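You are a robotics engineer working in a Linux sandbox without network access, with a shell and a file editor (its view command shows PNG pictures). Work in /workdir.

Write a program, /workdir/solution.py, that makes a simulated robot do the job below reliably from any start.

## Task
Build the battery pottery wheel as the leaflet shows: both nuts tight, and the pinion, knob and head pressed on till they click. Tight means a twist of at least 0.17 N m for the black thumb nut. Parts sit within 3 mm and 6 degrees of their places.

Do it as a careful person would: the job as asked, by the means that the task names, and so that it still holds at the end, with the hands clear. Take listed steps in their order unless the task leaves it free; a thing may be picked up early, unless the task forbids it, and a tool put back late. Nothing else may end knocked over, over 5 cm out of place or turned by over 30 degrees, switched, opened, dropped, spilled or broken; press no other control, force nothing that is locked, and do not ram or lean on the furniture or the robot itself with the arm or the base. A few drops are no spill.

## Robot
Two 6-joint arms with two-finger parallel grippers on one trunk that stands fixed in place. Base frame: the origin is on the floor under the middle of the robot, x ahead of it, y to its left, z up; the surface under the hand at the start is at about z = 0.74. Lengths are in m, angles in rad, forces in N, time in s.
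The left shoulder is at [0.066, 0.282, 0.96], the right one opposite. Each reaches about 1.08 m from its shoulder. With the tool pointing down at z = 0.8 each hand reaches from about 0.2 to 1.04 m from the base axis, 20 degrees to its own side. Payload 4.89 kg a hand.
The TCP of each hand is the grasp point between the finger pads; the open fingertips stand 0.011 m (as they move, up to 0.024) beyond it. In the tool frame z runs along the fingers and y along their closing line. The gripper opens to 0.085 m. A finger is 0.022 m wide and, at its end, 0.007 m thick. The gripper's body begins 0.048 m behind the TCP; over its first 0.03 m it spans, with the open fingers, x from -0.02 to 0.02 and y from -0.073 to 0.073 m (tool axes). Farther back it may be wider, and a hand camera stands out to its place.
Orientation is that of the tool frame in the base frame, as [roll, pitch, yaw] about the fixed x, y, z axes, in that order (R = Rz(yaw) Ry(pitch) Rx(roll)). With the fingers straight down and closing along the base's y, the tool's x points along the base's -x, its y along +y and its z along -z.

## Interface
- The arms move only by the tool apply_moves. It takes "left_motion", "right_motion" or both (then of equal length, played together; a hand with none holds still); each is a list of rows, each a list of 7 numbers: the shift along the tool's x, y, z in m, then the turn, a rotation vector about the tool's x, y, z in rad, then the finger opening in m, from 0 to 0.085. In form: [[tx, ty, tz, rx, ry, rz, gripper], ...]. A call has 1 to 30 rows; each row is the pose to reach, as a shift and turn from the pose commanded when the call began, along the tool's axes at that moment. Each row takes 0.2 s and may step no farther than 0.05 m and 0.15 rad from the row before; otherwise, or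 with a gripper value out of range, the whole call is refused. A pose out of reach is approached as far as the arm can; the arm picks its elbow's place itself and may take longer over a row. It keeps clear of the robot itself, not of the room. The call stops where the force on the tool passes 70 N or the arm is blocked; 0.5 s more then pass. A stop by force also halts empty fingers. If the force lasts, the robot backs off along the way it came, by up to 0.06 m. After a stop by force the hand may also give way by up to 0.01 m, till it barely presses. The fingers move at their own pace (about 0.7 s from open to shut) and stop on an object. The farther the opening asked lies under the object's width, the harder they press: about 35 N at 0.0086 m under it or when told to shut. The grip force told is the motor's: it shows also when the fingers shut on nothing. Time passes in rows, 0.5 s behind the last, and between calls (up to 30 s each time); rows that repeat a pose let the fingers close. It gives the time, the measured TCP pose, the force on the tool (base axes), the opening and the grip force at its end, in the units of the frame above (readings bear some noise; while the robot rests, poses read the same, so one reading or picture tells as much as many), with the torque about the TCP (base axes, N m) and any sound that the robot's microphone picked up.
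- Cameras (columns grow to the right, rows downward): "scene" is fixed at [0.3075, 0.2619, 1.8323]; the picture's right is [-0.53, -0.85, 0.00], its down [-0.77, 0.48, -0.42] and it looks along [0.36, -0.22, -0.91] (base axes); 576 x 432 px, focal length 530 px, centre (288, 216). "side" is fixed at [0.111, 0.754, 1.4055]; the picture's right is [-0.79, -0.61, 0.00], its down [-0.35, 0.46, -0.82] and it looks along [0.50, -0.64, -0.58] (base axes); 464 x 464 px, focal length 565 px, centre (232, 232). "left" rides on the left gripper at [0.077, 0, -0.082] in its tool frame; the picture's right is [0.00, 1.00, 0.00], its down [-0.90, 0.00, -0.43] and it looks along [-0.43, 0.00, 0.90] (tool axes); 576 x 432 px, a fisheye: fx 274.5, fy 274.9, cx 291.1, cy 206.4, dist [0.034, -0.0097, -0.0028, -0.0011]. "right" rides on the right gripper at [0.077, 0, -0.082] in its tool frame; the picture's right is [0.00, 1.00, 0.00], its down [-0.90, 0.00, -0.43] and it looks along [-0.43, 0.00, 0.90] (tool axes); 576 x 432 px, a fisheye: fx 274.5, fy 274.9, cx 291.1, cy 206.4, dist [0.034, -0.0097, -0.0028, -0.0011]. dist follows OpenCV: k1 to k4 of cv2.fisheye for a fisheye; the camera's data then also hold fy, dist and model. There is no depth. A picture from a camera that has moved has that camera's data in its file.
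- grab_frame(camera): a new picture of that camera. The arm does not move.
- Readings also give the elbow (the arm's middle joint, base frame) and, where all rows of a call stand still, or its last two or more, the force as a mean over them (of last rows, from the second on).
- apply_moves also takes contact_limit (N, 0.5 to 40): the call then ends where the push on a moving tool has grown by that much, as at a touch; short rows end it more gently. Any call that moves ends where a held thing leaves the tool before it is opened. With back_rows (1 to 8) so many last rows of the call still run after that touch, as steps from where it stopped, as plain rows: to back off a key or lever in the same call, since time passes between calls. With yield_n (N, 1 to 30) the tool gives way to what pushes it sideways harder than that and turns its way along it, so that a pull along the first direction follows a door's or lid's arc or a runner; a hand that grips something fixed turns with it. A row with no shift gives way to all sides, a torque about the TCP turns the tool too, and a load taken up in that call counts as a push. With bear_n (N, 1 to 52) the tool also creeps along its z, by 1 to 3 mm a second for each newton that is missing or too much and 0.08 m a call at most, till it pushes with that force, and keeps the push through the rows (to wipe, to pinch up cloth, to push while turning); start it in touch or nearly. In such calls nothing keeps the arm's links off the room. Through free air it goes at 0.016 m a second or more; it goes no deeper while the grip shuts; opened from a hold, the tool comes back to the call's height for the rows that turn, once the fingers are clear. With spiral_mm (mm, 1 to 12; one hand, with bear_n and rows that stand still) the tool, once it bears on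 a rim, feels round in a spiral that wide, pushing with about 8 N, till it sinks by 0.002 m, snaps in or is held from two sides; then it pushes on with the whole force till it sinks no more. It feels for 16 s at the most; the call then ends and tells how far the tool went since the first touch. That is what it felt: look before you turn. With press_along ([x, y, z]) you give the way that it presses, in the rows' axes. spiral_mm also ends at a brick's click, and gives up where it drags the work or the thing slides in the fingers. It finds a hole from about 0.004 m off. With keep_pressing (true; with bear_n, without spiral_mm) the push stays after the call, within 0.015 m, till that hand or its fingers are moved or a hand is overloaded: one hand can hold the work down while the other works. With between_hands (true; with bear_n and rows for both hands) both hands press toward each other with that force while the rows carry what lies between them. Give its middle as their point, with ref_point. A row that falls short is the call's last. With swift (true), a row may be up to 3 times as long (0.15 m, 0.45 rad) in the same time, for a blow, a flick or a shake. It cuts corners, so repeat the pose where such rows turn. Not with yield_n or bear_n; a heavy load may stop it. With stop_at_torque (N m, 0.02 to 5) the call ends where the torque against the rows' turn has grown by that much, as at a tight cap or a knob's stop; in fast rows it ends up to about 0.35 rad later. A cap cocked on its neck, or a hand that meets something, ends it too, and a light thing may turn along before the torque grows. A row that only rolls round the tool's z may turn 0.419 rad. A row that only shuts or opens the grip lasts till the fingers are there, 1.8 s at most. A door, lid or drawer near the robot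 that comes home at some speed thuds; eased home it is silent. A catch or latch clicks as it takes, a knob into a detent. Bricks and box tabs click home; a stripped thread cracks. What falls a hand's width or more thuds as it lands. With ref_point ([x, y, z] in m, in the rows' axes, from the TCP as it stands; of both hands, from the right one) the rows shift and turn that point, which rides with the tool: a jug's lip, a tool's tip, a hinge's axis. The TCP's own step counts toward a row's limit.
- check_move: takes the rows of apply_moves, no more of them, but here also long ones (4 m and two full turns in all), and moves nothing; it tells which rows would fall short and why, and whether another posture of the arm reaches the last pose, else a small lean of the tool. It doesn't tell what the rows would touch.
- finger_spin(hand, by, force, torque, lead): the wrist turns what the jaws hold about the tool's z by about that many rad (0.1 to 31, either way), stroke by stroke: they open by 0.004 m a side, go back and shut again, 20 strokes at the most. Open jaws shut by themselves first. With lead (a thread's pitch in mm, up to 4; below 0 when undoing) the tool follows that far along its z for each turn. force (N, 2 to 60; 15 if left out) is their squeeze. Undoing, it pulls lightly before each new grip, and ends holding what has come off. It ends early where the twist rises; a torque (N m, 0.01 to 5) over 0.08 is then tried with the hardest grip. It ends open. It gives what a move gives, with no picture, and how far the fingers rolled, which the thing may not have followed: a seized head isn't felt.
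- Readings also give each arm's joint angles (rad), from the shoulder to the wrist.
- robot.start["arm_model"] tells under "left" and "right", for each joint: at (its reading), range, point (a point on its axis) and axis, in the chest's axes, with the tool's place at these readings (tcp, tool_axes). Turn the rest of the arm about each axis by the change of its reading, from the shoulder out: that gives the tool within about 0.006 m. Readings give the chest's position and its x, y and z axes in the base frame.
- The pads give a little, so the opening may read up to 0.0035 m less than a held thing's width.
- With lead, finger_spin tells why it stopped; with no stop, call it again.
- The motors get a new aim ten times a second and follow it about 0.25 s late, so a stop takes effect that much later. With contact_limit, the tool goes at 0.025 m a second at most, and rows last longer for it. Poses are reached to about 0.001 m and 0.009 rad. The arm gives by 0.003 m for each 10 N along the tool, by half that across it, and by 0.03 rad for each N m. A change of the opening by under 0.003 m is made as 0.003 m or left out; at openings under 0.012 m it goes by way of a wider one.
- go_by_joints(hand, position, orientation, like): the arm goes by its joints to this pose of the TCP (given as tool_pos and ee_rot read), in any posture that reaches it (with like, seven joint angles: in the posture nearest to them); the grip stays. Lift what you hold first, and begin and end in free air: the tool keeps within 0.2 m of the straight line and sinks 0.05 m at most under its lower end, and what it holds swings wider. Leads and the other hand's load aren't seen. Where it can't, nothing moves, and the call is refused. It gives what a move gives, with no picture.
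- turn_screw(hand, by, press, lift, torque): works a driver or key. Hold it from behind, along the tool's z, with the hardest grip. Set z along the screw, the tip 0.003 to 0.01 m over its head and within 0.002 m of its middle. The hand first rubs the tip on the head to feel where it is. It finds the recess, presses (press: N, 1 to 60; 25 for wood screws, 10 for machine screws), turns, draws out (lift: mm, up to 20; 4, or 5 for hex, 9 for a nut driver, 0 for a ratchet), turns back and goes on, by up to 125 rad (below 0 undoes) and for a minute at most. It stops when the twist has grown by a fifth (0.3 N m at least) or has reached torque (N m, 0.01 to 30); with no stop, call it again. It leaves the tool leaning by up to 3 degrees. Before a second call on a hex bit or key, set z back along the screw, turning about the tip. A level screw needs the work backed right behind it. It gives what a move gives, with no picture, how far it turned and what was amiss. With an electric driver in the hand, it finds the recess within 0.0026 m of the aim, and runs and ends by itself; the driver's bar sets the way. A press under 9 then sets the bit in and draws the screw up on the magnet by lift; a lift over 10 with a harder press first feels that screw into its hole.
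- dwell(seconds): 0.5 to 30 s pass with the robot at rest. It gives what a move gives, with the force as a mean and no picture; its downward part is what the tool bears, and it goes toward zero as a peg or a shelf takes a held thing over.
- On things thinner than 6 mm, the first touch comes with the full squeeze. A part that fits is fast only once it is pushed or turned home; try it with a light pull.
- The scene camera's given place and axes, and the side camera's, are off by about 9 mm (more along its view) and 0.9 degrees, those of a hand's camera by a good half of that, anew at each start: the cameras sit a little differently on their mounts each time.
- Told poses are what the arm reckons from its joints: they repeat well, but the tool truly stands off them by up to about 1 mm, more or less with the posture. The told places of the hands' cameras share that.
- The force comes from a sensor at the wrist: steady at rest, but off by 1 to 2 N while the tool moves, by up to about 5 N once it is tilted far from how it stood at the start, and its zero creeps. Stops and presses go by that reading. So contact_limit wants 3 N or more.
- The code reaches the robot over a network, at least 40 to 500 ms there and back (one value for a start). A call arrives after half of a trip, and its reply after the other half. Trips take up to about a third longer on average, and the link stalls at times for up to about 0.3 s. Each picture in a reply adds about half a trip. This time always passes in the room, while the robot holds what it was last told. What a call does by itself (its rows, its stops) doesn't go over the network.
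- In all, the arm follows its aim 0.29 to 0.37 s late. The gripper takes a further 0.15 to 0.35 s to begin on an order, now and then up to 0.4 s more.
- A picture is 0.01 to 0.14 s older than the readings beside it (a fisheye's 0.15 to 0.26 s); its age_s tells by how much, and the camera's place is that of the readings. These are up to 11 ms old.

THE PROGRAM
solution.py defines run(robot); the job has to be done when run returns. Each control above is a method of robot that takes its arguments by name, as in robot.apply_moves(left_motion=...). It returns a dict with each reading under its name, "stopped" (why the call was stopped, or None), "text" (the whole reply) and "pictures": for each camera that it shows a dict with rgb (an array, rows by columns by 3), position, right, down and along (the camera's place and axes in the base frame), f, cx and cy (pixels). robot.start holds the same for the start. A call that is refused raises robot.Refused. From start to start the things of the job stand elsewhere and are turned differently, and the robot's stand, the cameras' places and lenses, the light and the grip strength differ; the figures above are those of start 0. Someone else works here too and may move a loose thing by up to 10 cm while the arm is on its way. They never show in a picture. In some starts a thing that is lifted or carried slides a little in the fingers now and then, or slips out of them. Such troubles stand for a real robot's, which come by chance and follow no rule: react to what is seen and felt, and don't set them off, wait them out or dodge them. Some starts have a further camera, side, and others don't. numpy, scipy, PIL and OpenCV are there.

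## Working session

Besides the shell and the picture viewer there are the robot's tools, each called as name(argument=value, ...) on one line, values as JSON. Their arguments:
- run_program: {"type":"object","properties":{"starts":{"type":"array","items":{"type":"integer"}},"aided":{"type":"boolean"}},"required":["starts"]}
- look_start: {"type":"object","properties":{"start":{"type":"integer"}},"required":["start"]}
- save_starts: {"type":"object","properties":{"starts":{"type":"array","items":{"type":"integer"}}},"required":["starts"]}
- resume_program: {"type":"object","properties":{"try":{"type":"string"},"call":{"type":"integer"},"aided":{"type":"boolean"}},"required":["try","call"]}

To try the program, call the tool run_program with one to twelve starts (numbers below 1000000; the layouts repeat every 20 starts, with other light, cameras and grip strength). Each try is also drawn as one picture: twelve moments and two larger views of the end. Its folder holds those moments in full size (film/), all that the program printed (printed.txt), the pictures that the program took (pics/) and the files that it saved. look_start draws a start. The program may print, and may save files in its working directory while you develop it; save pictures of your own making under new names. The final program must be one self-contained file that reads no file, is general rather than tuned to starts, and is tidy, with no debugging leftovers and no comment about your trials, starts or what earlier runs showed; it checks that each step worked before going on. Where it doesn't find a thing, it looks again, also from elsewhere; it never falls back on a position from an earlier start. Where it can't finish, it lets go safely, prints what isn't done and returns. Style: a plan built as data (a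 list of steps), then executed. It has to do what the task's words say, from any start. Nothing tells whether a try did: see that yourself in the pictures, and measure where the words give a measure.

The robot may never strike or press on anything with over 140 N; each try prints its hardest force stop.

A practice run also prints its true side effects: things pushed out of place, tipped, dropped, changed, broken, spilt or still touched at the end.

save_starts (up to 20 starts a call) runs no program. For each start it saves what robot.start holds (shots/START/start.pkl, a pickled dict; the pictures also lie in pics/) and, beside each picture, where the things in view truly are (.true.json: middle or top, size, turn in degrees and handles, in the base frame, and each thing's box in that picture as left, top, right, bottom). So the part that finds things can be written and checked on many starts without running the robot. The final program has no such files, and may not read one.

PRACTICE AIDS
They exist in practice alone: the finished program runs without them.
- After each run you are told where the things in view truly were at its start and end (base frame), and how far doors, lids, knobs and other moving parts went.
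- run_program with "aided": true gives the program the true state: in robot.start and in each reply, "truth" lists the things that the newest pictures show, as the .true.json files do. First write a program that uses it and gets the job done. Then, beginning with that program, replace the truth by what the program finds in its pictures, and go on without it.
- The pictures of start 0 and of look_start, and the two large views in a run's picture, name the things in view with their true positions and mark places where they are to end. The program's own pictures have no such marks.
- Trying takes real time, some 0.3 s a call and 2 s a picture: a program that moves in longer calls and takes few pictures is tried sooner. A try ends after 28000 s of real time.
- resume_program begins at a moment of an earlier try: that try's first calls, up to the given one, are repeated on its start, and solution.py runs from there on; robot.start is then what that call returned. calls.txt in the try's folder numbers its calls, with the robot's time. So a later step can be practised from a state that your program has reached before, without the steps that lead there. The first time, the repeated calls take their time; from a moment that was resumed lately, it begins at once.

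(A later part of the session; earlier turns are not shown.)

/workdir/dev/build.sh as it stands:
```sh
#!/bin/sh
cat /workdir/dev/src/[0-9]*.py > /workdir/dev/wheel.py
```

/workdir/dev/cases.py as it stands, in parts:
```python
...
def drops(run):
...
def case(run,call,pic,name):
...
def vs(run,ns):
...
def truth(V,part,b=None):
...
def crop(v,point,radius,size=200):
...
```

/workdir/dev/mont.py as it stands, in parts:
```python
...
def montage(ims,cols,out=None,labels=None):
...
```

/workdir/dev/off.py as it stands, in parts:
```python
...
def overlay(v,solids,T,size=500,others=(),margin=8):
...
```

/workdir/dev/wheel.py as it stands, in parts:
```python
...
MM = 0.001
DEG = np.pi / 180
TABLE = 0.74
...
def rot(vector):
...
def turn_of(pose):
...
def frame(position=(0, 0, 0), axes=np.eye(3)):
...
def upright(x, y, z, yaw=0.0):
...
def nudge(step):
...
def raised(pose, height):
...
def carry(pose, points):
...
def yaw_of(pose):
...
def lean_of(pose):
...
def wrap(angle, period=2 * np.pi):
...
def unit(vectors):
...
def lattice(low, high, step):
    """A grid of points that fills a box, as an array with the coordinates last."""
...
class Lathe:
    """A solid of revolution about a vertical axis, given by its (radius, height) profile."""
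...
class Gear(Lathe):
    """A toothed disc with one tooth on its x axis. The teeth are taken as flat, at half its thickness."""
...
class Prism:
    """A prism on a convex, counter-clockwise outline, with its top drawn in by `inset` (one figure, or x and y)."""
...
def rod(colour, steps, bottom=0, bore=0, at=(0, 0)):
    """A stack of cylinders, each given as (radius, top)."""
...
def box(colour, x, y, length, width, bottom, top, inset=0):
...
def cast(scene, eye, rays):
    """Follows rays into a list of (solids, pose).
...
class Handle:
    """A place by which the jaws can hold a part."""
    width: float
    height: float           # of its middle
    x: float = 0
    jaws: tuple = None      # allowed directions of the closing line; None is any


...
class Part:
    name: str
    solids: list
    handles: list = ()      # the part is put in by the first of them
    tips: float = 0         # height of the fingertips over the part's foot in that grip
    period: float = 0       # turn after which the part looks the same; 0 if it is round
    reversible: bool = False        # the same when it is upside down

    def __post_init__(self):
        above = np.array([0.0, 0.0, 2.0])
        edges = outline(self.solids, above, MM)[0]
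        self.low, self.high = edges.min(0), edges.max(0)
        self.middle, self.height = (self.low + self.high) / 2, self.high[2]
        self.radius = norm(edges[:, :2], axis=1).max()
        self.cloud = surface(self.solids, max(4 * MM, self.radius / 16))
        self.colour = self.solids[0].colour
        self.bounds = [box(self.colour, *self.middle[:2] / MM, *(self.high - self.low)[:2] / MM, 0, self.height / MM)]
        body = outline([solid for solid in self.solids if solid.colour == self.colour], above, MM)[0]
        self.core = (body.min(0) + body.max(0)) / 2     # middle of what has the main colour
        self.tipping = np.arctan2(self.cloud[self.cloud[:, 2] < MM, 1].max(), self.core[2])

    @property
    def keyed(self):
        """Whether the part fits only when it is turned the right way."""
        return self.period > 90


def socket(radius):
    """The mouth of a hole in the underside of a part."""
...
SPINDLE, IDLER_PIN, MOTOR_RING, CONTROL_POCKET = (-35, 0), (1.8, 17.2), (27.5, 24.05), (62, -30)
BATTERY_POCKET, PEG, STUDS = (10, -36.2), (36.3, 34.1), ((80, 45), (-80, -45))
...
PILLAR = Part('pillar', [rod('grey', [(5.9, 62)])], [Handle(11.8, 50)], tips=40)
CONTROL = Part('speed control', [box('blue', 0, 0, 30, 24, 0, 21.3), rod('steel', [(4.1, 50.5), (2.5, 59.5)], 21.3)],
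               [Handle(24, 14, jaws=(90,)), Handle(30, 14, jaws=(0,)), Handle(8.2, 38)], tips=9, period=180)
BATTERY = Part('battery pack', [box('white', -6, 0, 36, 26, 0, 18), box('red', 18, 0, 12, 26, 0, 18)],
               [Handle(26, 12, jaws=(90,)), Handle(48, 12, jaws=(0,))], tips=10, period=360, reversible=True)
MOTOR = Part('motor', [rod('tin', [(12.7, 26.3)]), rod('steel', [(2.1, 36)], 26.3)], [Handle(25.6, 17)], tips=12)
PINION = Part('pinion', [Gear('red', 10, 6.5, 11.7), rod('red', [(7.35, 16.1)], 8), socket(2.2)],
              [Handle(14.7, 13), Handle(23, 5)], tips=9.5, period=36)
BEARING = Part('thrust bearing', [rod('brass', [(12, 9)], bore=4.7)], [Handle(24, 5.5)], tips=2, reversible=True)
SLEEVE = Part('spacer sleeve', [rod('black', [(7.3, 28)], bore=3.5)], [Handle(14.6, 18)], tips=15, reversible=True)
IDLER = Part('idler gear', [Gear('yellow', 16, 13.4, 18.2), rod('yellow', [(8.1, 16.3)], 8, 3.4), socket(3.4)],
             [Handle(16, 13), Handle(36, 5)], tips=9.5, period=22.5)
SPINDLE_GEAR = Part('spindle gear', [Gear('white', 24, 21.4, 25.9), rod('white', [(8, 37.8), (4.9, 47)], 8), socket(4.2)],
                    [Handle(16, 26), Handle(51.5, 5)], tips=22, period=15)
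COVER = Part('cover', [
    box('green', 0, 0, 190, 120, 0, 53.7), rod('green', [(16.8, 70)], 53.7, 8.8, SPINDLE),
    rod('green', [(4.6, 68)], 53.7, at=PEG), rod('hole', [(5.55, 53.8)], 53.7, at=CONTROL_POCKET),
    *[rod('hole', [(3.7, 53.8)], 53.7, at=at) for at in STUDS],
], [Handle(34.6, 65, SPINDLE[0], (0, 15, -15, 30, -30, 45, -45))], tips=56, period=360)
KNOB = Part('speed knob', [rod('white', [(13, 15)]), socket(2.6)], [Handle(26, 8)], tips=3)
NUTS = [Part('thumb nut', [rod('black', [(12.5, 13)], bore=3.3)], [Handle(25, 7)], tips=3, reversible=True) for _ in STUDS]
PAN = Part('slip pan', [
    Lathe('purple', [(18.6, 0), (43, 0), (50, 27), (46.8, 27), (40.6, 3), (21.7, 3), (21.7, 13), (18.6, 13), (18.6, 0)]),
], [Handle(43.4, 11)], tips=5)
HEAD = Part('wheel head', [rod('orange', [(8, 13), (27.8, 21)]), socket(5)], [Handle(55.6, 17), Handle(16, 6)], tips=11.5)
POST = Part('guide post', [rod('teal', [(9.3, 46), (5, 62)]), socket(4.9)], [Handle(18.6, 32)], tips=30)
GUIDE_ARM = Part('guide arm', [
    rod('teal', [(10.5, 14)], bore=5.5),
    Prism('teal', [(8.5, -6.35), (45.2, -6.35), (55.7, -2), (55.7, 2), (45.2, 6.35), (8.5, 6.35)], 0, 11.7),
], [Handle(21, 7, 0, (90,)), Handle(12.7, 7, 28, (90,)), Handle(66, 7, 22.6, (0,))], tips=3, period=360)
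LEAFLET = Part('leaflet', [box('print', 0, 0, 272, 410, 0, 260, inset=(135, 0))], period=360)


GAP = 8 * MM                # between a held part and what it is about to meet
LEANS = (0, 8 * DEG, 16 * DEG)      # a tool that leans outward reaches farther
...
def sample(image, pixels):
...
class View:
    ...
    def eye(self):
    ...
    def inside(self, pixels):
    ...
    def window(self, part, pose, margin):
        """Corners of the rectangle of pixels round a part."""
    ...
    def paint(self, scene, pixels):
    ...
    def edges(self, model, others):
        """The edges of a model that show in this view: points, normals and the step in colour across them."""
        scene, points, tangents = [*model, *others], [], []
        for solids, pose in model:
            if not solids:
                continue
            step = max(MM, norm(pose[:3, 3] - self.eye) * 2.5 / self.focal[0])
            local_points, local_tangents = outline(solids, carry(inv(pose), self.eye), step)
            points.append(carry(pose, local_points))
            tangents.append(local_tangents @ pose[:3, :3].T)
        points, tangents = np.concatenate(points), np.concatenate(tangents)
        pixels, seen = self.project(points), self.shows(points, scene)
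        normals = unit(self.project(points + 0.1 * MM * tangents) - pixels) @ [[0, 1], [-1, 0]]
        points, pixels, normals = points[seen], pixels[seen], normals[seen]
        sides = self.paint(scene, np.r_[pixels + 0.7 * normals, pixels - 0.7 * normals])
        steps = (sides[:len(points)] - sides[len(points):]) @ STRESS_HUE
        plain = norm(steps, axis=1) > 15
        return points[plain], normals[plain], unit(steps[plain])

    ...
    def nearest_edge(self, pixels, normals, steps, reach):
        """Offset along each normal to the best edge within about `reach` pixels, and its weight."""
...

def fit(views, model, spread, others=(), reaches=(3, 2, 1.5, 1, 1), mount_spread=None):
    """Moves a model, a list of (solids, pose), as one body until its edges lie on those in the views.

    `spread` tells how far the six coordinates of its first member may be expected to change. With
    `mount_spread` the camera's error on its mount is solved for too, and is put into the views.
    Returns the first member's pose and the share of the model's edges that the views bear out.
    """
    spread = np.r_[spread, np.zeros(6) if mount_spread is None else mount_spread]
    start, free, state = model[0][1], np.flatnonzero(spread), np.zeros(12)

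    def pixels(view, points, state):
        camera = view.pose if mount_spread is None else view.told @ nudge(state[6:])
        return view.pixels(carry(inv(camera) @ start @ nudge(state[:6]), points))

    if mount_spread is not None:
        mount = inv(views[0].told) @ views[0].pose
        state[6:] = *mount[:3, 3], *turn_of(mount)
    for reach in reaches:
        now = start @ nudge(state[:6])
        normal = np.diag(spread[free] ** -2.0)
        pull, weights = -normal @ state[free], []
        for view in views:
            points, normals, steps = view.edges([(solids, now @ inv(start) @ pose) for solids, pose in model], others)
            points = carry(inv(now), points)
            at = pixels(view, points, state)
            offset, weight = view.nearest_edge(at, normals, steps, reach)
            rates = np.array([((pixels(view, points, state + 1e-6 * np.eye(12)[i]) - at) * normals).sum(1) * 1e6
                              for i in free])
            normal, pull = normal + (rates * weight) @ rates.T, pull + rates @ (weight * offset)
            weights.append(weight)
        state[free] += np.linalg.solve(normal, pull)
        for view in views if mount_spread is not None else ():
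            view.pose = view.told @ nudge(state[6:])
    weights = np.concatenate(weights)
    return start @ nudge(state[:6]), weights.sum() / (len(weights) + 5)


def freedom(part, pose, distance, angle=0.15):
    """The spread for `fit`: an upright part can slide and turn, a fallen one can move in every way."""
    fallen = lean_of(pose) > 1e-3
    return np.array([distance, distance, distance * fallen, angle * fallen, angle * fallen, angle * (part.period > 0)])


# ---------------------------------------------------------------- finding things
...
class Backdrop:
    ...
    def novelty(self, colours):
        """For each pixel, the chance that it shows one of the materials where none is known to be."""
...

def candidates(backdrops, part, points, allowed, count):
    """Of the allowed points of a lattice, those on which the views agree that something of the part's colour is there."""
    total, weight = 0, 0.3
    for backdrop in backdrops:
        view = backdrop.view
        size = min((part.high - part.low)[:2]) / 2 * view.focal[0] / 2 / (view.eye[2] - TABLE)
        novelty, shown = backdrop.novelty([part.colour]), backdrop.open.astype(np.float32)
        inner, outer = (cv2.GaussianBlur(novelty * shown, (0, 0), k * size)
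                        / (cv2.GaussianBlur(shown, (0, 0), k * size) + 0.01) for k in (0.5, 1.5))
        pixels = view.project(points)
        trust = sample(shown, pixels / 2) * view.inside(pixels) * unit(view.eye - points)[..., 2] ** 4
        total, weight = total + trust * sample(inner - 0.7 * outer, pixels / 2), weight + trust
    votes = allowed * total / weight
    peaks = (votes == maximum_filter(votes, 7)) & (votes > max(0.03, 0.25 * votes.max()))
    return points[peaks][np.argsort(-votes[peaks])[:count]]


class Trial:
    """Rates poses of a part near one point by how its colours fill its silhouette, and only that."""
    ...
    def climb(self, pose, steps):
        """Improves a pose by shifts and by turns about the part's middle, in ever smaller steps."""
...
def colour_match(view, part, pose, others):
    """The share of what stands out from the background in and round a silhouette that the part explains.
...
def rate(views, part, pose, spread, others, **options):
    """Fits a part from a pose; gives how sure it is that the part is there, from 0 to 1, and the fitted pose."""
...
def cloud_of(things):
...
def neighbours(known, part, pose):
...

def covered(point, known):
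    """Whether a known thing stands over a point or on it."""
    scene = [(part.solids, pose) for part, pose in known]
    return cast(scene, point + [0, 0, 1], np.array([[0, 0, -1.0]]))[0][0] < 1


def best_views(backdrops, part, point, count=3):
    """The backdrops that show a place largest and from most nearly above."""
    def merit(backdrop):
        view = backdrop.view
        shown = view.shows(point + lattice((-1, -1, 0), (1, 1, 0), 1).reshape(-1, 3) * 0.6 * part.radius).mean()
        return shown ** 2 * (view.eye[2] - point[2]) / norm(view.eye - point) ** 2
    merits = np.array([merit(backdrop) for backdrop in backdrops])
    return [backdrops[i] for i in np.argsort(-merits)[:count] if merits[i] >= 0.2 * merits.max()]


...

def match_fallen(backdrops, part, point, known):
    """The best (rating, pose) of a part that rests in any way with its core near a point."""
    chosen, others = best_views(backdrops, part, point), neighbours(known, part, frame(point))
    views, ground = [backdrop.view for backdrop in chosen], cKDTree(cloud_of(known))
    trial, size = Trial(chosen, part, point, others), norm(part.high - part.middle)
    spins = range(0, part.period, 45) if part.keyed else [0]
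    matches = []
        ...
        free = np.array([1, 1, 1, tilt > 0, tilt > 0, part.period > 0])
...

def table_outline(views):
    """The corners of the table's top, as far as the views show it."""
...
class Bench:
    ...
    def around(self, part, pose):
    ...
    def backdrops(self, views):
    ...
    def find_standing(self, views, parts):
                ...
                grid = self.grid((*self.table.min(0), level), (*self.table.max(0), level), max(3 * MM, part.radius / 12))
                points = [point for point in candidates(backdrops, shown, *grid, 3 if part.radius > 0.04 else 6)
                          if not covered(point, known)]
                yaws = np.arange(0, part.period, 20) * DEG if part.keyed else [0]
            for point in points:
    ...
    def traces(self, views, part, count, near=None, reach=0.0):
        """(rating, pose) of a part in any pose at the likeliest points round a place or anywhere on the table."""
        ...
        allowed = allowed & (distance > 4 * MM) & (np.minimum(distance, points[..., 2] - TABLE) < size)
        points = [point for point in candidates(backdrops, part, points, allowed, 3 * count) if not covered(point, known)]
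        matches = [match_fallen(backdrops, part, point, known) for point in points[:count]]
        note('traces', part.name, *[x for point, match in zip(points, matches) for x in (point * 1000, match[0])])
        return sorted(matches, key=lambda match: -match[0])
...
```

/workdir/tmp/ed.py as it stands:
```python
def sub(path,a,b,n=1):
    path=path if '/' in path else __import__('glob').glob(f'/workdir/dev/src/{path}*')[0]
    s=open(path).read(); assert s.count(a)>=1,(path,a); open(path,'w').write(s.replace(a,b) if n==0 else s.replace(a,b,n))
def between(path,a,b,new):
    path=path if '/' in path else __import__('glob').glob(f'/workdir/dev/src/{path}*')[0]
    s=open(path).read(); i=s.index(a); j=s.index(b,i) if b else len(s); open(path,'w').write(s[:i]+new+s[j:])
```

View /workdir/tmp/a.png

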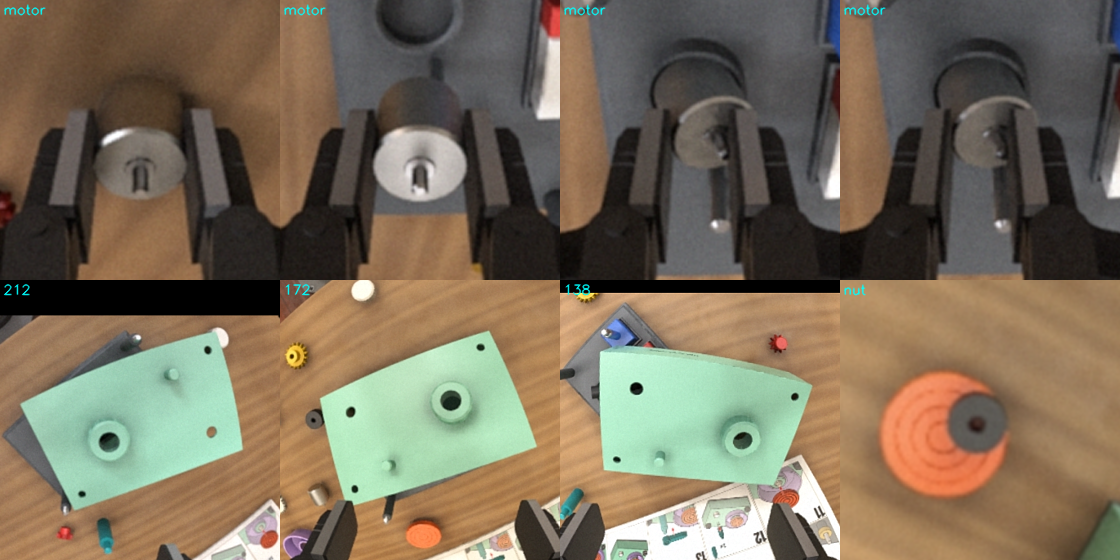

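```bash
cd /workdir; cp -r dev/src tmp/src_012; cat > tmp/e1.py <<'EOF'
from ed import *
# ---- parts
sub('20',"""    jaws: tuple = None      # allowed directions of the closing line; None is any
""","""    jaws: tuple = None      # allowed directions of the closing line; None is any, and x lies along it
""")
sub('20',"""    reversible: bool = False        # the same when it is upside down
""","""    reversible: bool = False        # the same when it is upside down
    rights: float = 0       # greatest tilt from which it surely falls back on its foot
    rests: tuple = (90,)    # tilts at which it stays lying
""")
sub('20',"""        self.tipping = np.arctan2(self.cloud[self.cloud[:, 2] < MM, 1].max(), self.core[2])
""","")
between('20',"CONTROL = Part(","LEAFLET = Part(","""CONTROL = Part('speed control', [box('blue', 0, 0, 30, 24, 0, 21.3), rod('steel', [(4.1, 50.5), (2.5, 59.5)], 21.3)],
               [Handle(24, 14, jaws=(90,)), Handle(30, 14, jaws=(0,)), Handle(8.2, 38)], tips=9, period=180, rights=30)
BATTERY = Part('battery pack', [box('white', -6, 0, 36, 26, 0, 18), box('red', 18, 0, 12, 26, 0, 18)],
               [Handle(26, 12, jaws=(90,)), Handle(48, 12, jaws=(0,))], tips=10, period=360, reversible=True, rights=35)
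MOTOR = Part('motor', [rod('tin', [(12.7, 26.3)]), rod('steel', [(2.1, 36)], 26.3)], [Handle(25.6, 17)], tips=12, rights=30)
PINION = Part('pinion', [Gear('red', 10, 6.5, 11.7), rod('red', [(7.35, 16.1)], 8), socket(2.2)],
              [Handle(14.7, 13), Handle(23, 4)], tips=9.5, period=36, rights=40, rests=(115, 180))
BEARING = Part('thrust bearing', [rod('brass', [(12, 9)], bore=4.7)], [Handle(24, 5.5)], tips=2, reversible=True, rights=50)
SLEEVE = Part('spacer sleeve', [rod('black', [(7.3, 28)], bore=3.5)], [Handle(14.6, 18)], tips=15, reversible=True, rights=15)
IDLER = Part('idler gear', [Gear('yellow', 16, 13.4, 18.2), rod('yellow', [(8.1, 16.3)], 8, 3.4), socket(3.4)],
             [Handle(16, 13), Handle(36, 4)], tips=9.5, period=22.5, rights=55, rests=(90, 180))
SPINDLE_GEAR = Part('spindle gear', [Gear('white', 24, 21.4, 25.9), rod('white', [(8, 37.8), (4.9, 47)], 8), socket(4.2)],
                    [Handle(16, 26), Handle(51.5, 4)], tips=22, period=15, rights=50, rests=(118,))
COVER = Part('cover', [
    box('green', 0, 0, 190, 120, 0, 53.7), rod('green', [(16.8, 70)], 53.7, 8.8, SPINDLE),
    rod('green', [(4.6, 68)], 53.7, at=PEG), rod('hole', [(5.55, 53.8)], 53.7, at=CONTROL_POCKET),
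    *[rod('hole', [(3.7, 53.8)], 53.7, at=at) for at in STUDS],
], [Handle(34.6, 65, SPINDLE[0], (0, 15, -15, 30, -30, 45, -45))], tips=56, period=360, rights=20)
KNOB = Part('speed knob', [rod('white', [(13, 15)]), socket(2.6)], [Handle(26, 8)], tips=3, rights=40, rests=(90, 180))
NUTS = [Part('thumb nut', [rod('black', [(12.5, 13)], bore=3.3)], [Handle(25, 7)], tips=3, reversible=True, rights=45)
        for _ in STUDS]
PAN = Part('slip pan', [
    Lathe('purple', [(18.6, 0), (43, 0), (50, 27), (46.8, 27), (40.6, 3), (21.7, 3), (21.7, 13), (18.6, 13), (18.6, 0)]),
], [Handle(43.4, 11), Handle(27.8, 8, 32.5), Handle(6, 21, 47)], tips=5, rights=70, rests=(180,))
HEAD = Part('wheel head', [rod('orange', [(8, 13), (27.8, 21)]), socket(5)], [Handle(55.6, 17), Handle(16, 6)],
            tips=11.5, rights=10, rests=(33, 90, 180))
POST = Part('guide post', [rod('teal', [(9.3, 46), (5, 62)]), socket(4.9)], [Handle(18.6, 32)], tips=30, rights=10)
GUIDE_ARM = Part('guide arm', [
    rod('teal', [(10.5, 14)], bore=5.5),
    Prism('teal', [(8.5, -6.35), (45.2, -6.35), (55.7, -2), (55.7, 2), (45.2, 6.35), (8.5, 6.35)], 0, 11.7),
], [Handle(21, 7, 0, (90,)), Handle(12.7, 7, 28, (90,)), Handle(66, 7, 22.6, (0,))],
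    tips=3, period=360, rights=30, rests=(90, 177))
""")
# ---- fit in world axes
between('30',"def fit(views","def freedom",'''def fit(views, model, spread, others=(), reaches=(3, 2, 1.5, 1, 1), mount_spread=None):
    """Moves a model, a list of (solids, pose), as one body until its edges lie on those in the views.

    `spread` tells how far its first member may be expected to shift along and turn about the base's axes. With
    `mount_spread` the camera's error on its mount is solved for too, and is put into the views.
    Returns the first member's pose and the share of the model's edges that the views bear out.
    """
    spread = np.r_[spread, np.zeros(6) if mount_spread is None else mount_spread]
    pivot, free, state = frame(model[0][1][:3, 3]), np.flatnonzero(spread), np.zeros(12)

    def pixels(view, points, state):
        camera = view.pose if mount_spread is None else view.told @ nudge(state[6:])
        return view.pixels(carry(inv(camera) @ pivot @ nudge(state[:6]), points))

    if mount_spread is not None:
        mount = inv(views[0].told) @ views[0].pose
        state[6:] = *mount[:3, 3], *turn_of(mount)
    for reach in reaches:
        now = pivot @ nudge(state[:6])
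        normal = np.diag(spread[free] ** -2.0)
        pull, weights = -normal @ state[free], []
        for view in views:
            points, normals, steps = view.edges([(solids, now @ inv(pivot) @ pose) for solids, pose in model], others)
            points = carry(inv(now), points)
            at = pixels(view, points, state)
            offset, weight = view.nearest_edge(at, normals, steps, reach)
            rates = np.array([((pixels(view, points, state + 1e-6 * np.eye(12)[i]) - at) * normals).sum(1) * 1e6
                              for i in free])
            normal, pull = normal + (rates * weight) @ rates.T, pull + rates @ (weight * offset)
            weights.append(weight)
        state[free] += np.linalg.solve(normal, pull)
        for view in views if mount_spread is not None else ():
            view.pose = view.told @ nudge(state[6:])
    weights = np.concatenate(weights)
    return pivot @ nudge(state[:6]) @ inv(pivot) @ model[0][1], weights.sum() / (len(weights) + 5)


''')
between('30',"def freedom",None,'''def freedom(part, pose, distance, angle=0.15):
    """The spread for `fit` of a part that can slide and turn on what it rests on."""
    return np.array([distance, distance, 0, 0, 0, angle * (part.period > 0 or lean_of(pose) > 1e-3)])


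''')
sub('30',"""            if not solids:
                continue
""","")
# ---- fallen parts
between('40',"def match_fallen","def table_outline",'''def settled(part, pose):
    """The nearest pose in which a part stays on the table by itself."""
    up, core = pose[2, :3], frame(part.core)
    tilt = min((0, *part.rests), key=lambda rest: abs(rest * DEG - lean_of(pose))) * DEG
    side = np.arctan2(up[1], up[0])
    side -= wrap(side, np.pi / 2) * part.keyed
    rest = np.array([np.sin(tilt) * np.cos(side), np.sin(tilt) * np.sin(side), np.cos(tilt)])
    pose = pose @ core @ frame(axes=rot(unit(np.cross(rest, up)) * np.arccos(min(1, rest @ up)))) @ inv(core)
    return raised(pose, TABLE - carry(pose, part.cloud)[:, 2].min())


def match_fallen(backdrops, part, point, known):
    """The best (rating, pose) of a part that rests in any way with its core near a point."""
    chosen, others = best_views(backdrops, part, point), neighbours(known, part, frame(point))
    views, ground = [backdrop.view for backdrop in chosen], cKDTree(cloud_of(known))
    trial, size = Trial(chosen, part, point, others), norm(part.high - part.middle)
    reaches = (12, 8) * (part is COVER) + (5, 3, 2, 1.5, 1, 1)

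    def refined(pose):
        """Fits a pose, and weighs its rating by how well the part is borne there."""
        level = abs(pose[2, 2]) > 0.9999
        rating, pose = rate(views, part, pose, [0.005, 0.005, 0.005, 0.15 * (not level), 0.15 * (not level), 0.15],
                            others, reaches=reaches)
        cloud, rest = carry(pose, part.cloud), settled(part, pose)
        sunk, gap = max(0, TABLE - cloud[:, 2].min()), max(0, ground.query(cloud)[0].min() - 3 * MM)
        propped = rating * max(0.3 * np.exp(-((cloud[:, 2].min() - TABLE) / 0.005) ** 2), np.exp(-(max(sunk, gap) / 0.004) ** 2))
        matches = [(propped, raised(pose, sunk))]
        if norm(carry(rest, part.cloud) - cloud, axis=1).max() < 7 * MM:
            rating, rest = rate(views, part, rest, freedom(part, rest, 0.002), others)
            matches.append((1.3 * rating, rest))
        return max(matches, key=lambda match: match[0])

    spins, matches = range(0, part.period, 45) if part.keyed else [0], []
    for tilt in (0, 15, 40, 65, 90, 120, 150, 180)[:5 if part.reversible else None]:
        steps = np.array([size / 6, size / 6, size / 6, 0.25 * (tilt > 0), 0.25 * (tilt > 0), 0.25 * part.keyed])
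        starts = [upright(*point, heading * DEG) @ frame(axes=rot([0, tilt * DEG, 0])) @ upright(0, 0, 0, spin * DEG)
                  @ frame(-part.core) for heading in range(0, 360 if tilt % 180 or part.keyed else 1, 30) for spin in spins]
        matches += [refined(trial.climb(start, steps)[1]) for start in sorted(starts, key=trial.gain)[-2:]]
    # The same outline also shows when the part is turned round or over.
    best, core = max(matches, key=lambda match: match[0])[1], frame(part.core)
    matches += [refined(best @ core @ frame(axes=rot(np.pi * axis)) @ inv(core)) for axis in np.eye(3)[:3 if part.keyed else 1]]
    rating, pose = max(matches, key=lambda match: match[0])
    if part.reversible and pose[2, 2] < 0:
        pose = pose @ frame((0, 0, part.height), rot([np.pi, 0, 0]))
    return rating, pose


''')
EOF
cd tmp && python e1.py && cd .. && sh dev/build.sh && cat > tmp/c2.py <<'EOF'
import sys; sys.path.insert(0,'/workdir/dev')
from cases import *
import multiprocessing as mp
def one(c):
    run,call,pic,name=c; wheel.note=lambda *a,**k:None
    b,part=case(*c); V=vs(run,range(pic+1,pic+4)); t=truth(V,part,b); t0=time.process_time()
    near=np.mean([v.tool[:2,3] for v in V],0)
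    M=b.traces(V,part,5,near,0.2)
    def d(M): return ' | '.join(f'{r:.2f} t{np.degrees(lean_of(T)):.0f} e{norm(carry(T,part.middle)-t["centre"])*1000 if t else -1:.0f}'+(f' y{np.degrees(wrap(yaw_of(T)-np.radians(t["yaw"]),part.period*DEG)):.0f}' if part.keyed and t and lean_of(T)<0.7 else '') for r,T in M[:2])
    s=f'{run[1:3]}.{run.split("start")[1]} p{pic} {name[-8:]} true t{t and t.get("tilt")} z{(t["centre"][2]-TABLE)*1000 if t else 0:.0f}: far {d(M)}'
    V2=vs(run,range(pic+4,pic+7)); aim=np.mean([v.tool[:2,3] for v in V2],0)
    if t and norm(aim-t['centre'][:2])<0.02: s+='  near '+d(b.traces(V2,part,2,aim,0.02+part.radius)[:1])
    return s+f' {time.process_time()-t0:.0f}s'
if __name__=='__main__':
    cs=[c for r in sorted(glob.glob('/workdir/runs/'+sys.argv[1])) for c in drops(r.split('/')[-1]) if len(sys.argv)<3 or any(k in c[3] for k in sys.argv[2:])]
    with mp.Pool(2) as P:
        for s in P.imap(one,cs): print(s,flush=True)
EOF
python tmp/c2.py '012*'
```

```text
12.0 p16  control true t0 z46: far 0.35 t0 e1 y-0 | 0.11 t123 e28  near 0.34 t0 e1 y0 25s
12.0 p31 ery pack true t26 z29: far 0.60 t23 e1 y-1 | 0.01 t0 e28 y-6  near 0.51 t24 e1 y-0 24s
12.0 p46 motor true t91 z13: far 0.40 t90 e1 | 0.00 t67 e113  near 0.30 t90 e1 30s
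12.0 p66 pinion true t115 z26: far 0.27 t120 e1 | 0.00 t72 e60  near 0.23 t122 e1 35s
12.0 p154  bearing true t90 z12: far 0.25 t90 e1 | 0.02 t0 e123  near 0.35 t90 e1 14s
12.0 p176 r sleeve true t90 z-732: far 0.00 t90 e781 | 0.00 t79 e820 12s
12.0 p211 cover true t4 z58: far 0.68 t176 e17 15s
12.13 p16  control true t90 z28: far 0.38 t91 e1  near 0.40 t90 e1 19s
12.13 p31 ery pack true t0 z9: far 0.59 t0 e0 y1 | 0.00 t0 e197 y-98  near 0.67 t0 e0 y1 23s
12.13 p47 motor true t90 z13: far 0.23 t90 e1 | 0.00 t150 e104  near 0.26 t90 e1 30s
12.13 p66  bearing true t180 z20: far 0.58 t0 e2 | 0.01 t0 e30  near 0.64 t2 e2 17s
12.13 p81 r sleeve true t75 z27: far 0.05 t90 e83 | 0.01 t90 e143 14s
12.13 p128 cover true t0 z35: far 0.88 t0 e1 y0  near 0.86 t0 e1 y0 42s
12.13 p141 eed knob true t0 z73: far 0.42 t0 e2 | 0.01 t109 e152  near 0.41 t0 e2 29s
12.13 p157 humb nut true t0 z28: far 0.50 t2 e2 | 0.00 t12 e90  near 0.58 t0 e2 11s
12.13 p219 humb nut true t0 z28: far 0.63 t0 e266 | 0.00 t0 e220 8s
12.13 p238 slip pan true t3 z93: far 0.50 t3 e0 | 0.49 t3 e0 16s
12.13 p262 ide post true t0 z96: far 0.32 t1 e2 | 0.32 t1 e2 21s
12.13 p283 uide arm true t177 z6: far 0.84 t177 e1 | 0.84 t177 e1  near 0.76 t177 e1 39s
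12.17 p16  control true t88 z29: far 0.45 t87 e1 | 0.16 t119 e24  near 0.49 t88 e1 24s
12.17 p31 ery pack true t0 z9: far 0.63 t0 e0 y1 | 0.00 t0 e242 y-176  near 0.67 t0 e0 y1 20s
12.17 p44 motor true t90 z29: far 0.18 t91 e1 | 0.00 t96 e39  near 0.15 t92 e1 28s
12.17 p59  bearing true t0 z20: far 0.59 t7 e1 | 0.00 t0 e82  near 0.59 t1 e1 12s
12.17 p93 r sleeve true t67 z28: far 0.06 t74 e1 | 0.00 t90 e211  near 0.01 t90 e37 15s
12.17 p137 cover true t9 z59: far 0.62 t171 e16 15s
12.3 p16  control true t90 z12: far 0.65 t90 e1  near 0.62 t90 e1 11s
12.3 p34 ery pack true t180 z9: far 0.65 t0 e1 y1 | 0.00 t0 e233 y-125  near 0.55 t0 e1 y1 22s
12.3 p54 motor true t90 z29: far 0.13 t90 e3 | 0.01 t27 e257  near 0.09 t89 e2 27s
12.3 p107  bearing true t0 z4: far 0.60 t0 e1 | 0.00 t33 e157 10s
12.3 p142 r sleeve true t90 z8: far 0.66 t90 e1 | 0.66 t90 e1 13s
12.3 p171 cover true t29 z60: far 0.68 t150 e16 | 0.68 t150 e16 31s
```

```bash
cd /workdir; cat > tmp/e2.py <<'EOF'
from ed import *
between('40',"    spins, matches = range(0, part.period, 45)","    rating, pose = max(matches, key=lambda match: match[0])\n    if part.reversible",'''    spins, steepest, matches = range(0, part.period, 45) if part.keyed else [0], max(part.rests) + 20, []
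    for tilt in [tilt for tilt in (0, 15, 40, 65, 90, 120, 150, 180) if tilt < steepest]:
        steps = np.array([size / 6, size / 6, size / 6, 0.25 * (tilt > 0), 0.25 * (tilt > 0), 0.25 * part.keyed])
        starts = [upright(*point, heading * DEG) @ frame(axes=rot([0, tilt * DEG, 0])) @ upright(0, 0, 0, spin * DEG)
                  @ frame(-part.core) for heading in range(0, 360 if tilt % 180 or part.keyed else 1, 30) for spin in spins]
        matches += [refined(trial.climb(start, steps)[1]) for start in sorted(starts, key=trial.gain)[-2:]]
    # Much the same outline shows when the part is turned round or over.
    best, core = max(matches, key=lambda match: match[0])[1], frame(part.core)
    twins = [best @ core @ frame(axes=rot(np.pi * axis)) @ inv(core) for axis in np.eye(3)[:3 if part.keyed else 1]]
    matches += [refined(twin) for twin in twins if lean_of(twin) < steepest * DEG]
''')
between('40',"def colour_match","def rate",'''def colour_match(view, part, pose, others):
    """The share of what stands out from the background in a silhouette, or like the part round it, that the part explains.

    Also sets how the part's material is lit in the view.
    """
    low, high = view.window(part, pose, 10)
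    grid = lattice(low, high, max(1, (high - low).max() / 70))
    shape, pixels, scene = grid.shape[:2], grid.reshape(-1, 2), [(part.solids, pose), *others]
    rays = view.rays(pixels)
    _, which, level = cast(scene, view.eye, rays)
    own = (which >= 0) & (which < len(part.solids))
    near = maximum_filter(own.reshape(shape), 11).ravel() & view.inside(pixels)
    near &= cast(view.screens, view.eye, rays)[1] < 0
    if (own & near).sum() < 20:
        return 0.0
    seen, inner = np.log(sample(view.rgb, pixels)[near] + 35.0), maximum_filter(own.reshape(shape), 3).ravel()[near]

    def misfit(colours):
        colours = cv2.GaussianBlur(colours.reshape(*shape, 3), (0, 0), 1).reshape(-1, 3)
        error = seen - np.log(colours[near] + 35)
        error -= 0.75 * error.mean(1, keepdims=True)
        return ((error - 0.8 * error.mean()) ** 2).sum(1)

    def misfit_in(light):
        view.light[part.colour] = light
        return misfit(view.colours(scene, which, level))[inner].sum()

    under_hand = norm(carry(pose, part.middle) - view.tool[:3, 3]) < 0.07
    best = misfit_in(min((0, 0.4, 0.8, 1.2) + (-0.25, -0.45, -0.65) * bool(under_hand), key=misfit_in))
    bare = misfit(view.paint(others, pixels))
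    alike = np.min([misfit(view.colours(scene, 0 * which, 0 * level + facing)) for facing in (0, 0.5, 1)], axis=0)
    return max(0, bare[inner].sum() - best) / (bare[inner].sum() + np.maximum(bare - alike, 0)[~inner].sum())


''')
EOF
cd tmp && python e2.py && cd .. && sh dev/build.sh && python tmp/c2.py '012*' cover sleeve motor nut pinion; cat tmp/d.py; cat tmp/k.py
```

```text
12.0 p46 motor true t91 z13: far 0.43 t90 e1 | 0.00 t67 e113  near 0.33 t90 e1 22s
12.0 p66 pinion true t115 z26: far 0.29 t120 e1 | 0.01 t72 e60  near 0.24 t122 e1 36s
12.0 p176 r sleeve true t90 z-732: far 0.01 t90 e781 | 0.00 t79 e820 12s
12.0 p211 cover true t4 z58: far 0.63 t4 e1 y-1 10s
12.13 p47 motor true t90 z13: far 0.28 t90 e1 | 0.00 t0 e99  near 0.22 t90 e9 21s
12.13 p81 r sleeve true t75 z27: far 0.16 t90 e83 | 0.03 t90 e143 14s
12.13 p128 cover true t0 z35: far 0.89 t0 e1 y0  near 0.88 t0 e1 y0 28s
12.13 p157 humb nut true t0 z28: far 0.56 t2 e2 | 0.00 t90 e94  near 0.61 t0 e2 10s
12.13 p219 humb nut true t0 z28: far 0.72 t0 e266 | 0.00 t0 e220 7s
12.17 p44 motor true t90 z29: far 0.18 t91 e1 | 0.00 t0 e38  near 0.14 t93 e1 19s
12.17 p93 r sleeve true t67 z28: far 0.12 t75 e1 | 0.01 t90 e211  near 0.05 t90 e35 16s
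12.17 p137 cover true t9 z59: far 0.40 t8 e1 y180 9s
12.3 p54 motor true t90 z29: far 0.14 t90 e3 | 0.01 t25 e254  near 0.08 t93 e8 18s
12.3 p142 r sleeve true t90 z8: far 0.75 t90 e1 | 0.75 t90 e1 13s
12.3 p171 cover true t29 z60: far 0.65 t30 e1 y0 | 0.65 t30 e1 y0 20s
import sys; sys.path.insert(0,'/workdir/tmp')
from k import *
M=pickle.load(open('tmp/mounts.pkl','rb'))
for run in sys.argv[1:]:
    R={}
    wheel.note=lambda *a,**kw: R.__setitem__(a[1][-6:]+str(len(R)),round(float(a[2]),2)) if a[0]=='found' else None
    if run<'007':
        V=load(run)
        for v in V: v.pose=v.told@M[int(run[-1]),v.hand]
    else: V=survey(run)
    tr=all_truth(V); t0=time.time()
    b=Bench(); b.table=table_outline(V)
    for g in ([CHASSIS],[LEAFLET],[s.part for s in PLAN]): b.find_standing(V,g)
    m1=[p.name for p in b.missing()]; b.find_standing(V,b.missing())
    e=max((float(round(min(apart(b.loose[p],tr[q]) for q in tr if q.name==p.name)*1000,1)),p.name) for p in tr if p in b.loose)
    n=len(b.loose); b.forget_gone(V)
    print(run,n,len(b.loose),sorted(R.items(),key=lambda x:x[1])[:3],'worst',e,round(time.time()-t0),m1,[p.name for p in b.missing()],flush=True)
import sys,json; sys.path.insert(0,'/workdir/dev')
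from off import *
wheel.note=lambda *a,**kw: None
ims=[];lab=[]
def survey(run):
    E=views(run); V=[view(run,E[n]) for n in range(1,15)]
    for hand,first,last in (('left',0,7),('right',7,14)):
        later=next(e for n,e in E.items() if n>14 and e['hand']==hand); mount=inv(later['told'])@later['pose']
        err=[float(l.split()[-1]) for l in open(f'/workdir/runs/{run}/notes.txt') if 'calibrated '+hand in l][0]
        for v in V[first:last]: v.pose=raised(v.told@mount,-err)
    return V
if __name__=='__main__':
  for k,part in ((6,BEARING),(10,BEARING),(4,HEAD),(6,HEAD)):
    V=survey(f'009_start{k}'); tr=all_truth(V)
    b=Bench(); b.find(V,[CHASSIS,LEAFLET],WORK_AREA); known=b.things(); B=[Backdrop(v,known) for v in V]
    F=sorted(find_standing(B,part,WORK_AREA,known),key=lambda m:-m[0])
    print(k,part.name,[(round(r,2),p[:2,3].round(3)) for r,p in F],tr.get(part,np.eye(4))[:2,3])
    p=tr.get(part,F[0][1])
    for x in best_views(B,part,p[:3,3],4):
        v=x.view; r,P=rate([v],part,p,sliding(part,0.003),[])
        ims.append(overlay(v,part.solids,P,200)); lab.append(f'{k} {r:.2f} c{colour_match(v,part,P,[]):.2f}')
  montage(ims,7,'tmp/a.png',lab)
```

```bash
cd /workdir; cat > tmp/c3.py <<'EOF'
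import sys; sys.path.insert(0,'/workdir/dev')
from cases import *
wheel.note=lambda *a,**k:None
ims=[]
for run,pic,rng in (('012_start13',81,(1,4)),('012_start17',137,(1,4)),('012_start17',93,(4,7)),('012_start3',54,(4,7))):
    c=next(c for c in drops(run) if c[2]==pic); b,part=case(*c); V=vs(run,range(pic+rng[0],pic+rng[1])); t=truth(V,part,b)
    near=np.mean([v.tool[:2,3] for v in V],0)
    M=b.traces(V,part,5,near,0.2 if rng[0]==1 else 0.02+part.radius); r,T=M[0]; O=b.around(part,T)
    print(part.name,r,[colour_match(v,part,T,O) for v in V],fit(V,[(part.solids,T)],freedom(part,T,1e-4),O,reaches=(1,))[1],carry(T,part.middle),t['centre'],[v.light for v in V])
    ims+=[overlay(v,part.solids,T,280,O,margin=25) for v in V]
montage(ims,6,'tmp/a.png')
EOF
python tmp/c3.py
```

```text
spacer sleeve 0.16313367753417668 [np.float64(0.46697886073539024), np.float64(0.31973638779740277), np.float64(0.5703989512284221)] 0.5872606135200701 [ 0.8  -0.06  0.75] [0.737, -0.009, 0.767] [{'black': 0.4}, {'black': 1.2}, {'black': 1.2}]
cover 0.4043211067658202 [np.float64(0.92068974360705), np.float64(0.9200971194946099), np.float64(0.9410281475369467)] 0.5366063872598124 [0.83 0.12 0.8 ] [0.827, 0.124, 0.799] [{'green': 0}, {'green': 0}, {'green': 0}]
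spacer sleeve 0.048162227951257616 [np.float64(0.3695793545815154), np.float64(0.4351325109234083), np.float64(0.0)] 0.5104348579638933 [0.77 0.01 0.75] [0.763, 0.032, 0.768] [{'black': 1.2}, {'black': 1.2}, {'black': 1.2}]
motor 0.08334707576502633 [np.float64(0.5709533514676332), np.float64(0.3481838390279107), np.float64(0.6393245753398188)] 0.3113668521552287 [ 0.72 -0.03  0.77] [0.727, -0.032, 0.769] [{'tin': 0.8}, {'tin': 0.4}, {'tin': 0.8}]
```

View /workdir/tmp/a.png

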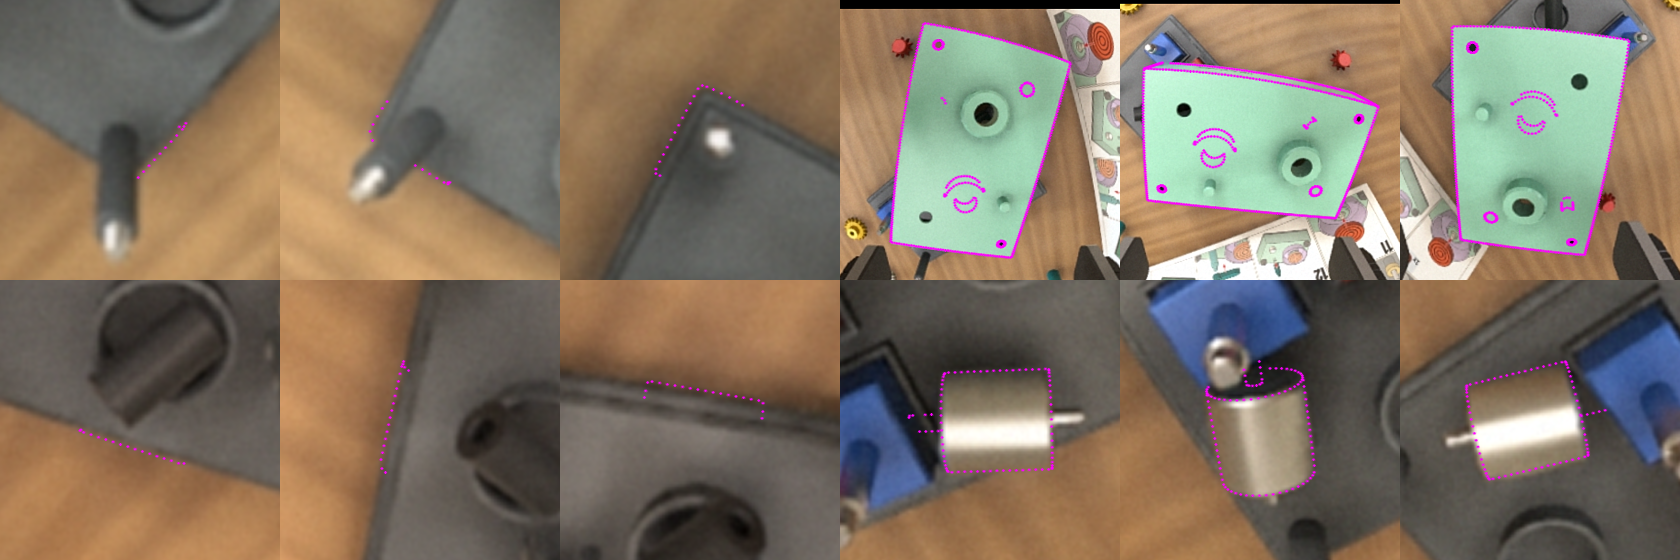

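```bash
cd /workdir; cat > tmp/e3.py <<'EOF'
from ed import *
between('40',"def covered(","def best_views",'''def headroom(points, known):
    """Height of each point over the table, or over the top of what is known to stand there."""
    eye = points.mean(0) + (0, 0, 10)
    depth = cast([(part.solids, pose) for part, pose in known], eye, unit(points - eye))[0]
    return np.minimum(depth - norm(points - eye, axis=1), points[:, 2] - TABLE)


''')
between('40',"    views, ground = [backdrop.view","    rating, pose = max(matches, key=lambda match: match[0])\n    if part.reversible",'''    views, trial = [backdrop.view for backdrop in chosen], Trial(chosen, part, point, others)
    size, core, steepest = norm(part.high - part.middle), frame(part.core), max(part.rests) + 20

    def borne(pose):
        """From 0 to 1, how well a pose neither floats nor lies in something; only the cover is hollow."""
        heights = headroom(carry(pose, part.cloud), known)
        sunk = (heights < -2 * MM).mean() * (part is not COVER)
        return np.exp(-(sunk / 0.2) ** 2 - (max(0, heights.min()) / 0.005) ** 2)

    def refined(pose):
        tilting = 0.15 * (abs(pose[2, 2]) < 0.9999)
        rating, pose = rate(views, part, pose, [0.005, 0.005, 0.005, tilting, tilting, 0.15], others,
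                            reaches=(12, 8) * (part is COVER) + (5, 3, 2, 1.5, 1, 1))
        cloud, rest = carry(pose, part.cloud), settled(part, pose)
        found = [(rating * borne(pose), raised(pose, max(0, TABLE - cloud[:, 2].min())))]
        if norm(carry(rest, part.cloud) - cloud, axis=1).max() < 7 * MM:
            rating, rest = rate(views, part, rest, freedom(part, rest, 0.002), others)
            found.append((1.3 * rating * borne(rest), rest))
        return found

    spins, matches = range(0, part.period, 45) if part.keyed else [0], []
    for tilt in [tilt for tilt in (0, 15, 40, 65, 90, 120, 150, 180) if tilt < steepest]:
        steps = np.array([size / 6, size / 6, size / 6, 0.25 * (tilt > 0), 0.25 * (tilt > 0), 0.25 * part.keyed])
        starts = [upright(*point, heading * DEG) @ frame(axes=rot([0, tilt * DEG, 0])) @ upright(0, 0, 0, spin * DEG) @ inv(core)
                  for heading in range(0, 360 if tilt % 180 or part.keyed else 1, 30) for spin in spins]
        for start in sorted(starts, key=trial.gain)[-2:]:
            matches += refined(trial.climb(start, steps)[1])
    for axis in [0, 1, 2, 0, 1, 2] if part.keyed else [0, 0]:      # much the same outline shows when it is turned round or over
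        twin = max(matches, key=lambda match: match[0])[1] @ core @ frame(axes=rot(np.pi * np.eye(3)[axis])) @ inv(core)
        matches += refined(twin) if lean_of(twin) < steepest * DEG else []
''')
sub('65',"""                points = [point for point in candidates(backdrops, shown, *grid, 3 if part.radius > 0.04 else 6)
                          if not covered(point, known)]
""","""                points = candidates(backdrops, shown, *grid, 3 if part.radius > 0.04 else 6, known)
""")
sub('65',"""        points = [point for point in candidates(backdrops, part, points, allowed, 3 * count) if not covered(point, known)]
        matches = [match_fallen(backdrops, part, point, known) for point in points[:count]]
""","""        points = candidates(backdrops, part, points, allowed, count, known)
        matches = [match_fallen(backdrops, part, point, known) for point in points]
""")
sub('40',"def candidates(backdrops, part, points, allowed, count):","def candidates(backdrops, part, points, allowed, count, known):")
sub('40',"""    return points[peaks][np.argsort(-votes[peaks])[:count]]
""","""    return [point for point in points[peaks][np.argsort(-votes[peaks])] if headroom(point[None], known) > 0][:count]
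""")
EOF
cd tmp && python e3.py && cd .. && sh dev/build.sh && cat > tmp/c4.py <<'EOF'
import sys; sys.path.insert(0,'/workdir/dev')
from cases import *
wheel.note=lambda *a,**k:None
ims=[]
for run,pic,rng in (('012_start13',81,(1,4)),('012_start17',93,(4,7))):
    c=next(c for c in drops(run) if c[2]==pic); b,part=case(*c); V=vs(run,range(pic+rng[0],pic+rng[1])); t=truth(V,part,b)
    for B in b.backdrops(V):
        v=B.view; ims.append(crop(v,t['centre'],0.09,280))
        v.rgb=cv2.resize(np.dstack([(B.novelty(['black'])*B.open*255).astype(np.uint8)]*3),None,fx=2,fy=2); ims.append(crop(v,t['centre'],0.09,280))
montage(ims,6,'tmp/a.png')
EOF
python tmp/c4.py
```

```text
(no output)
```

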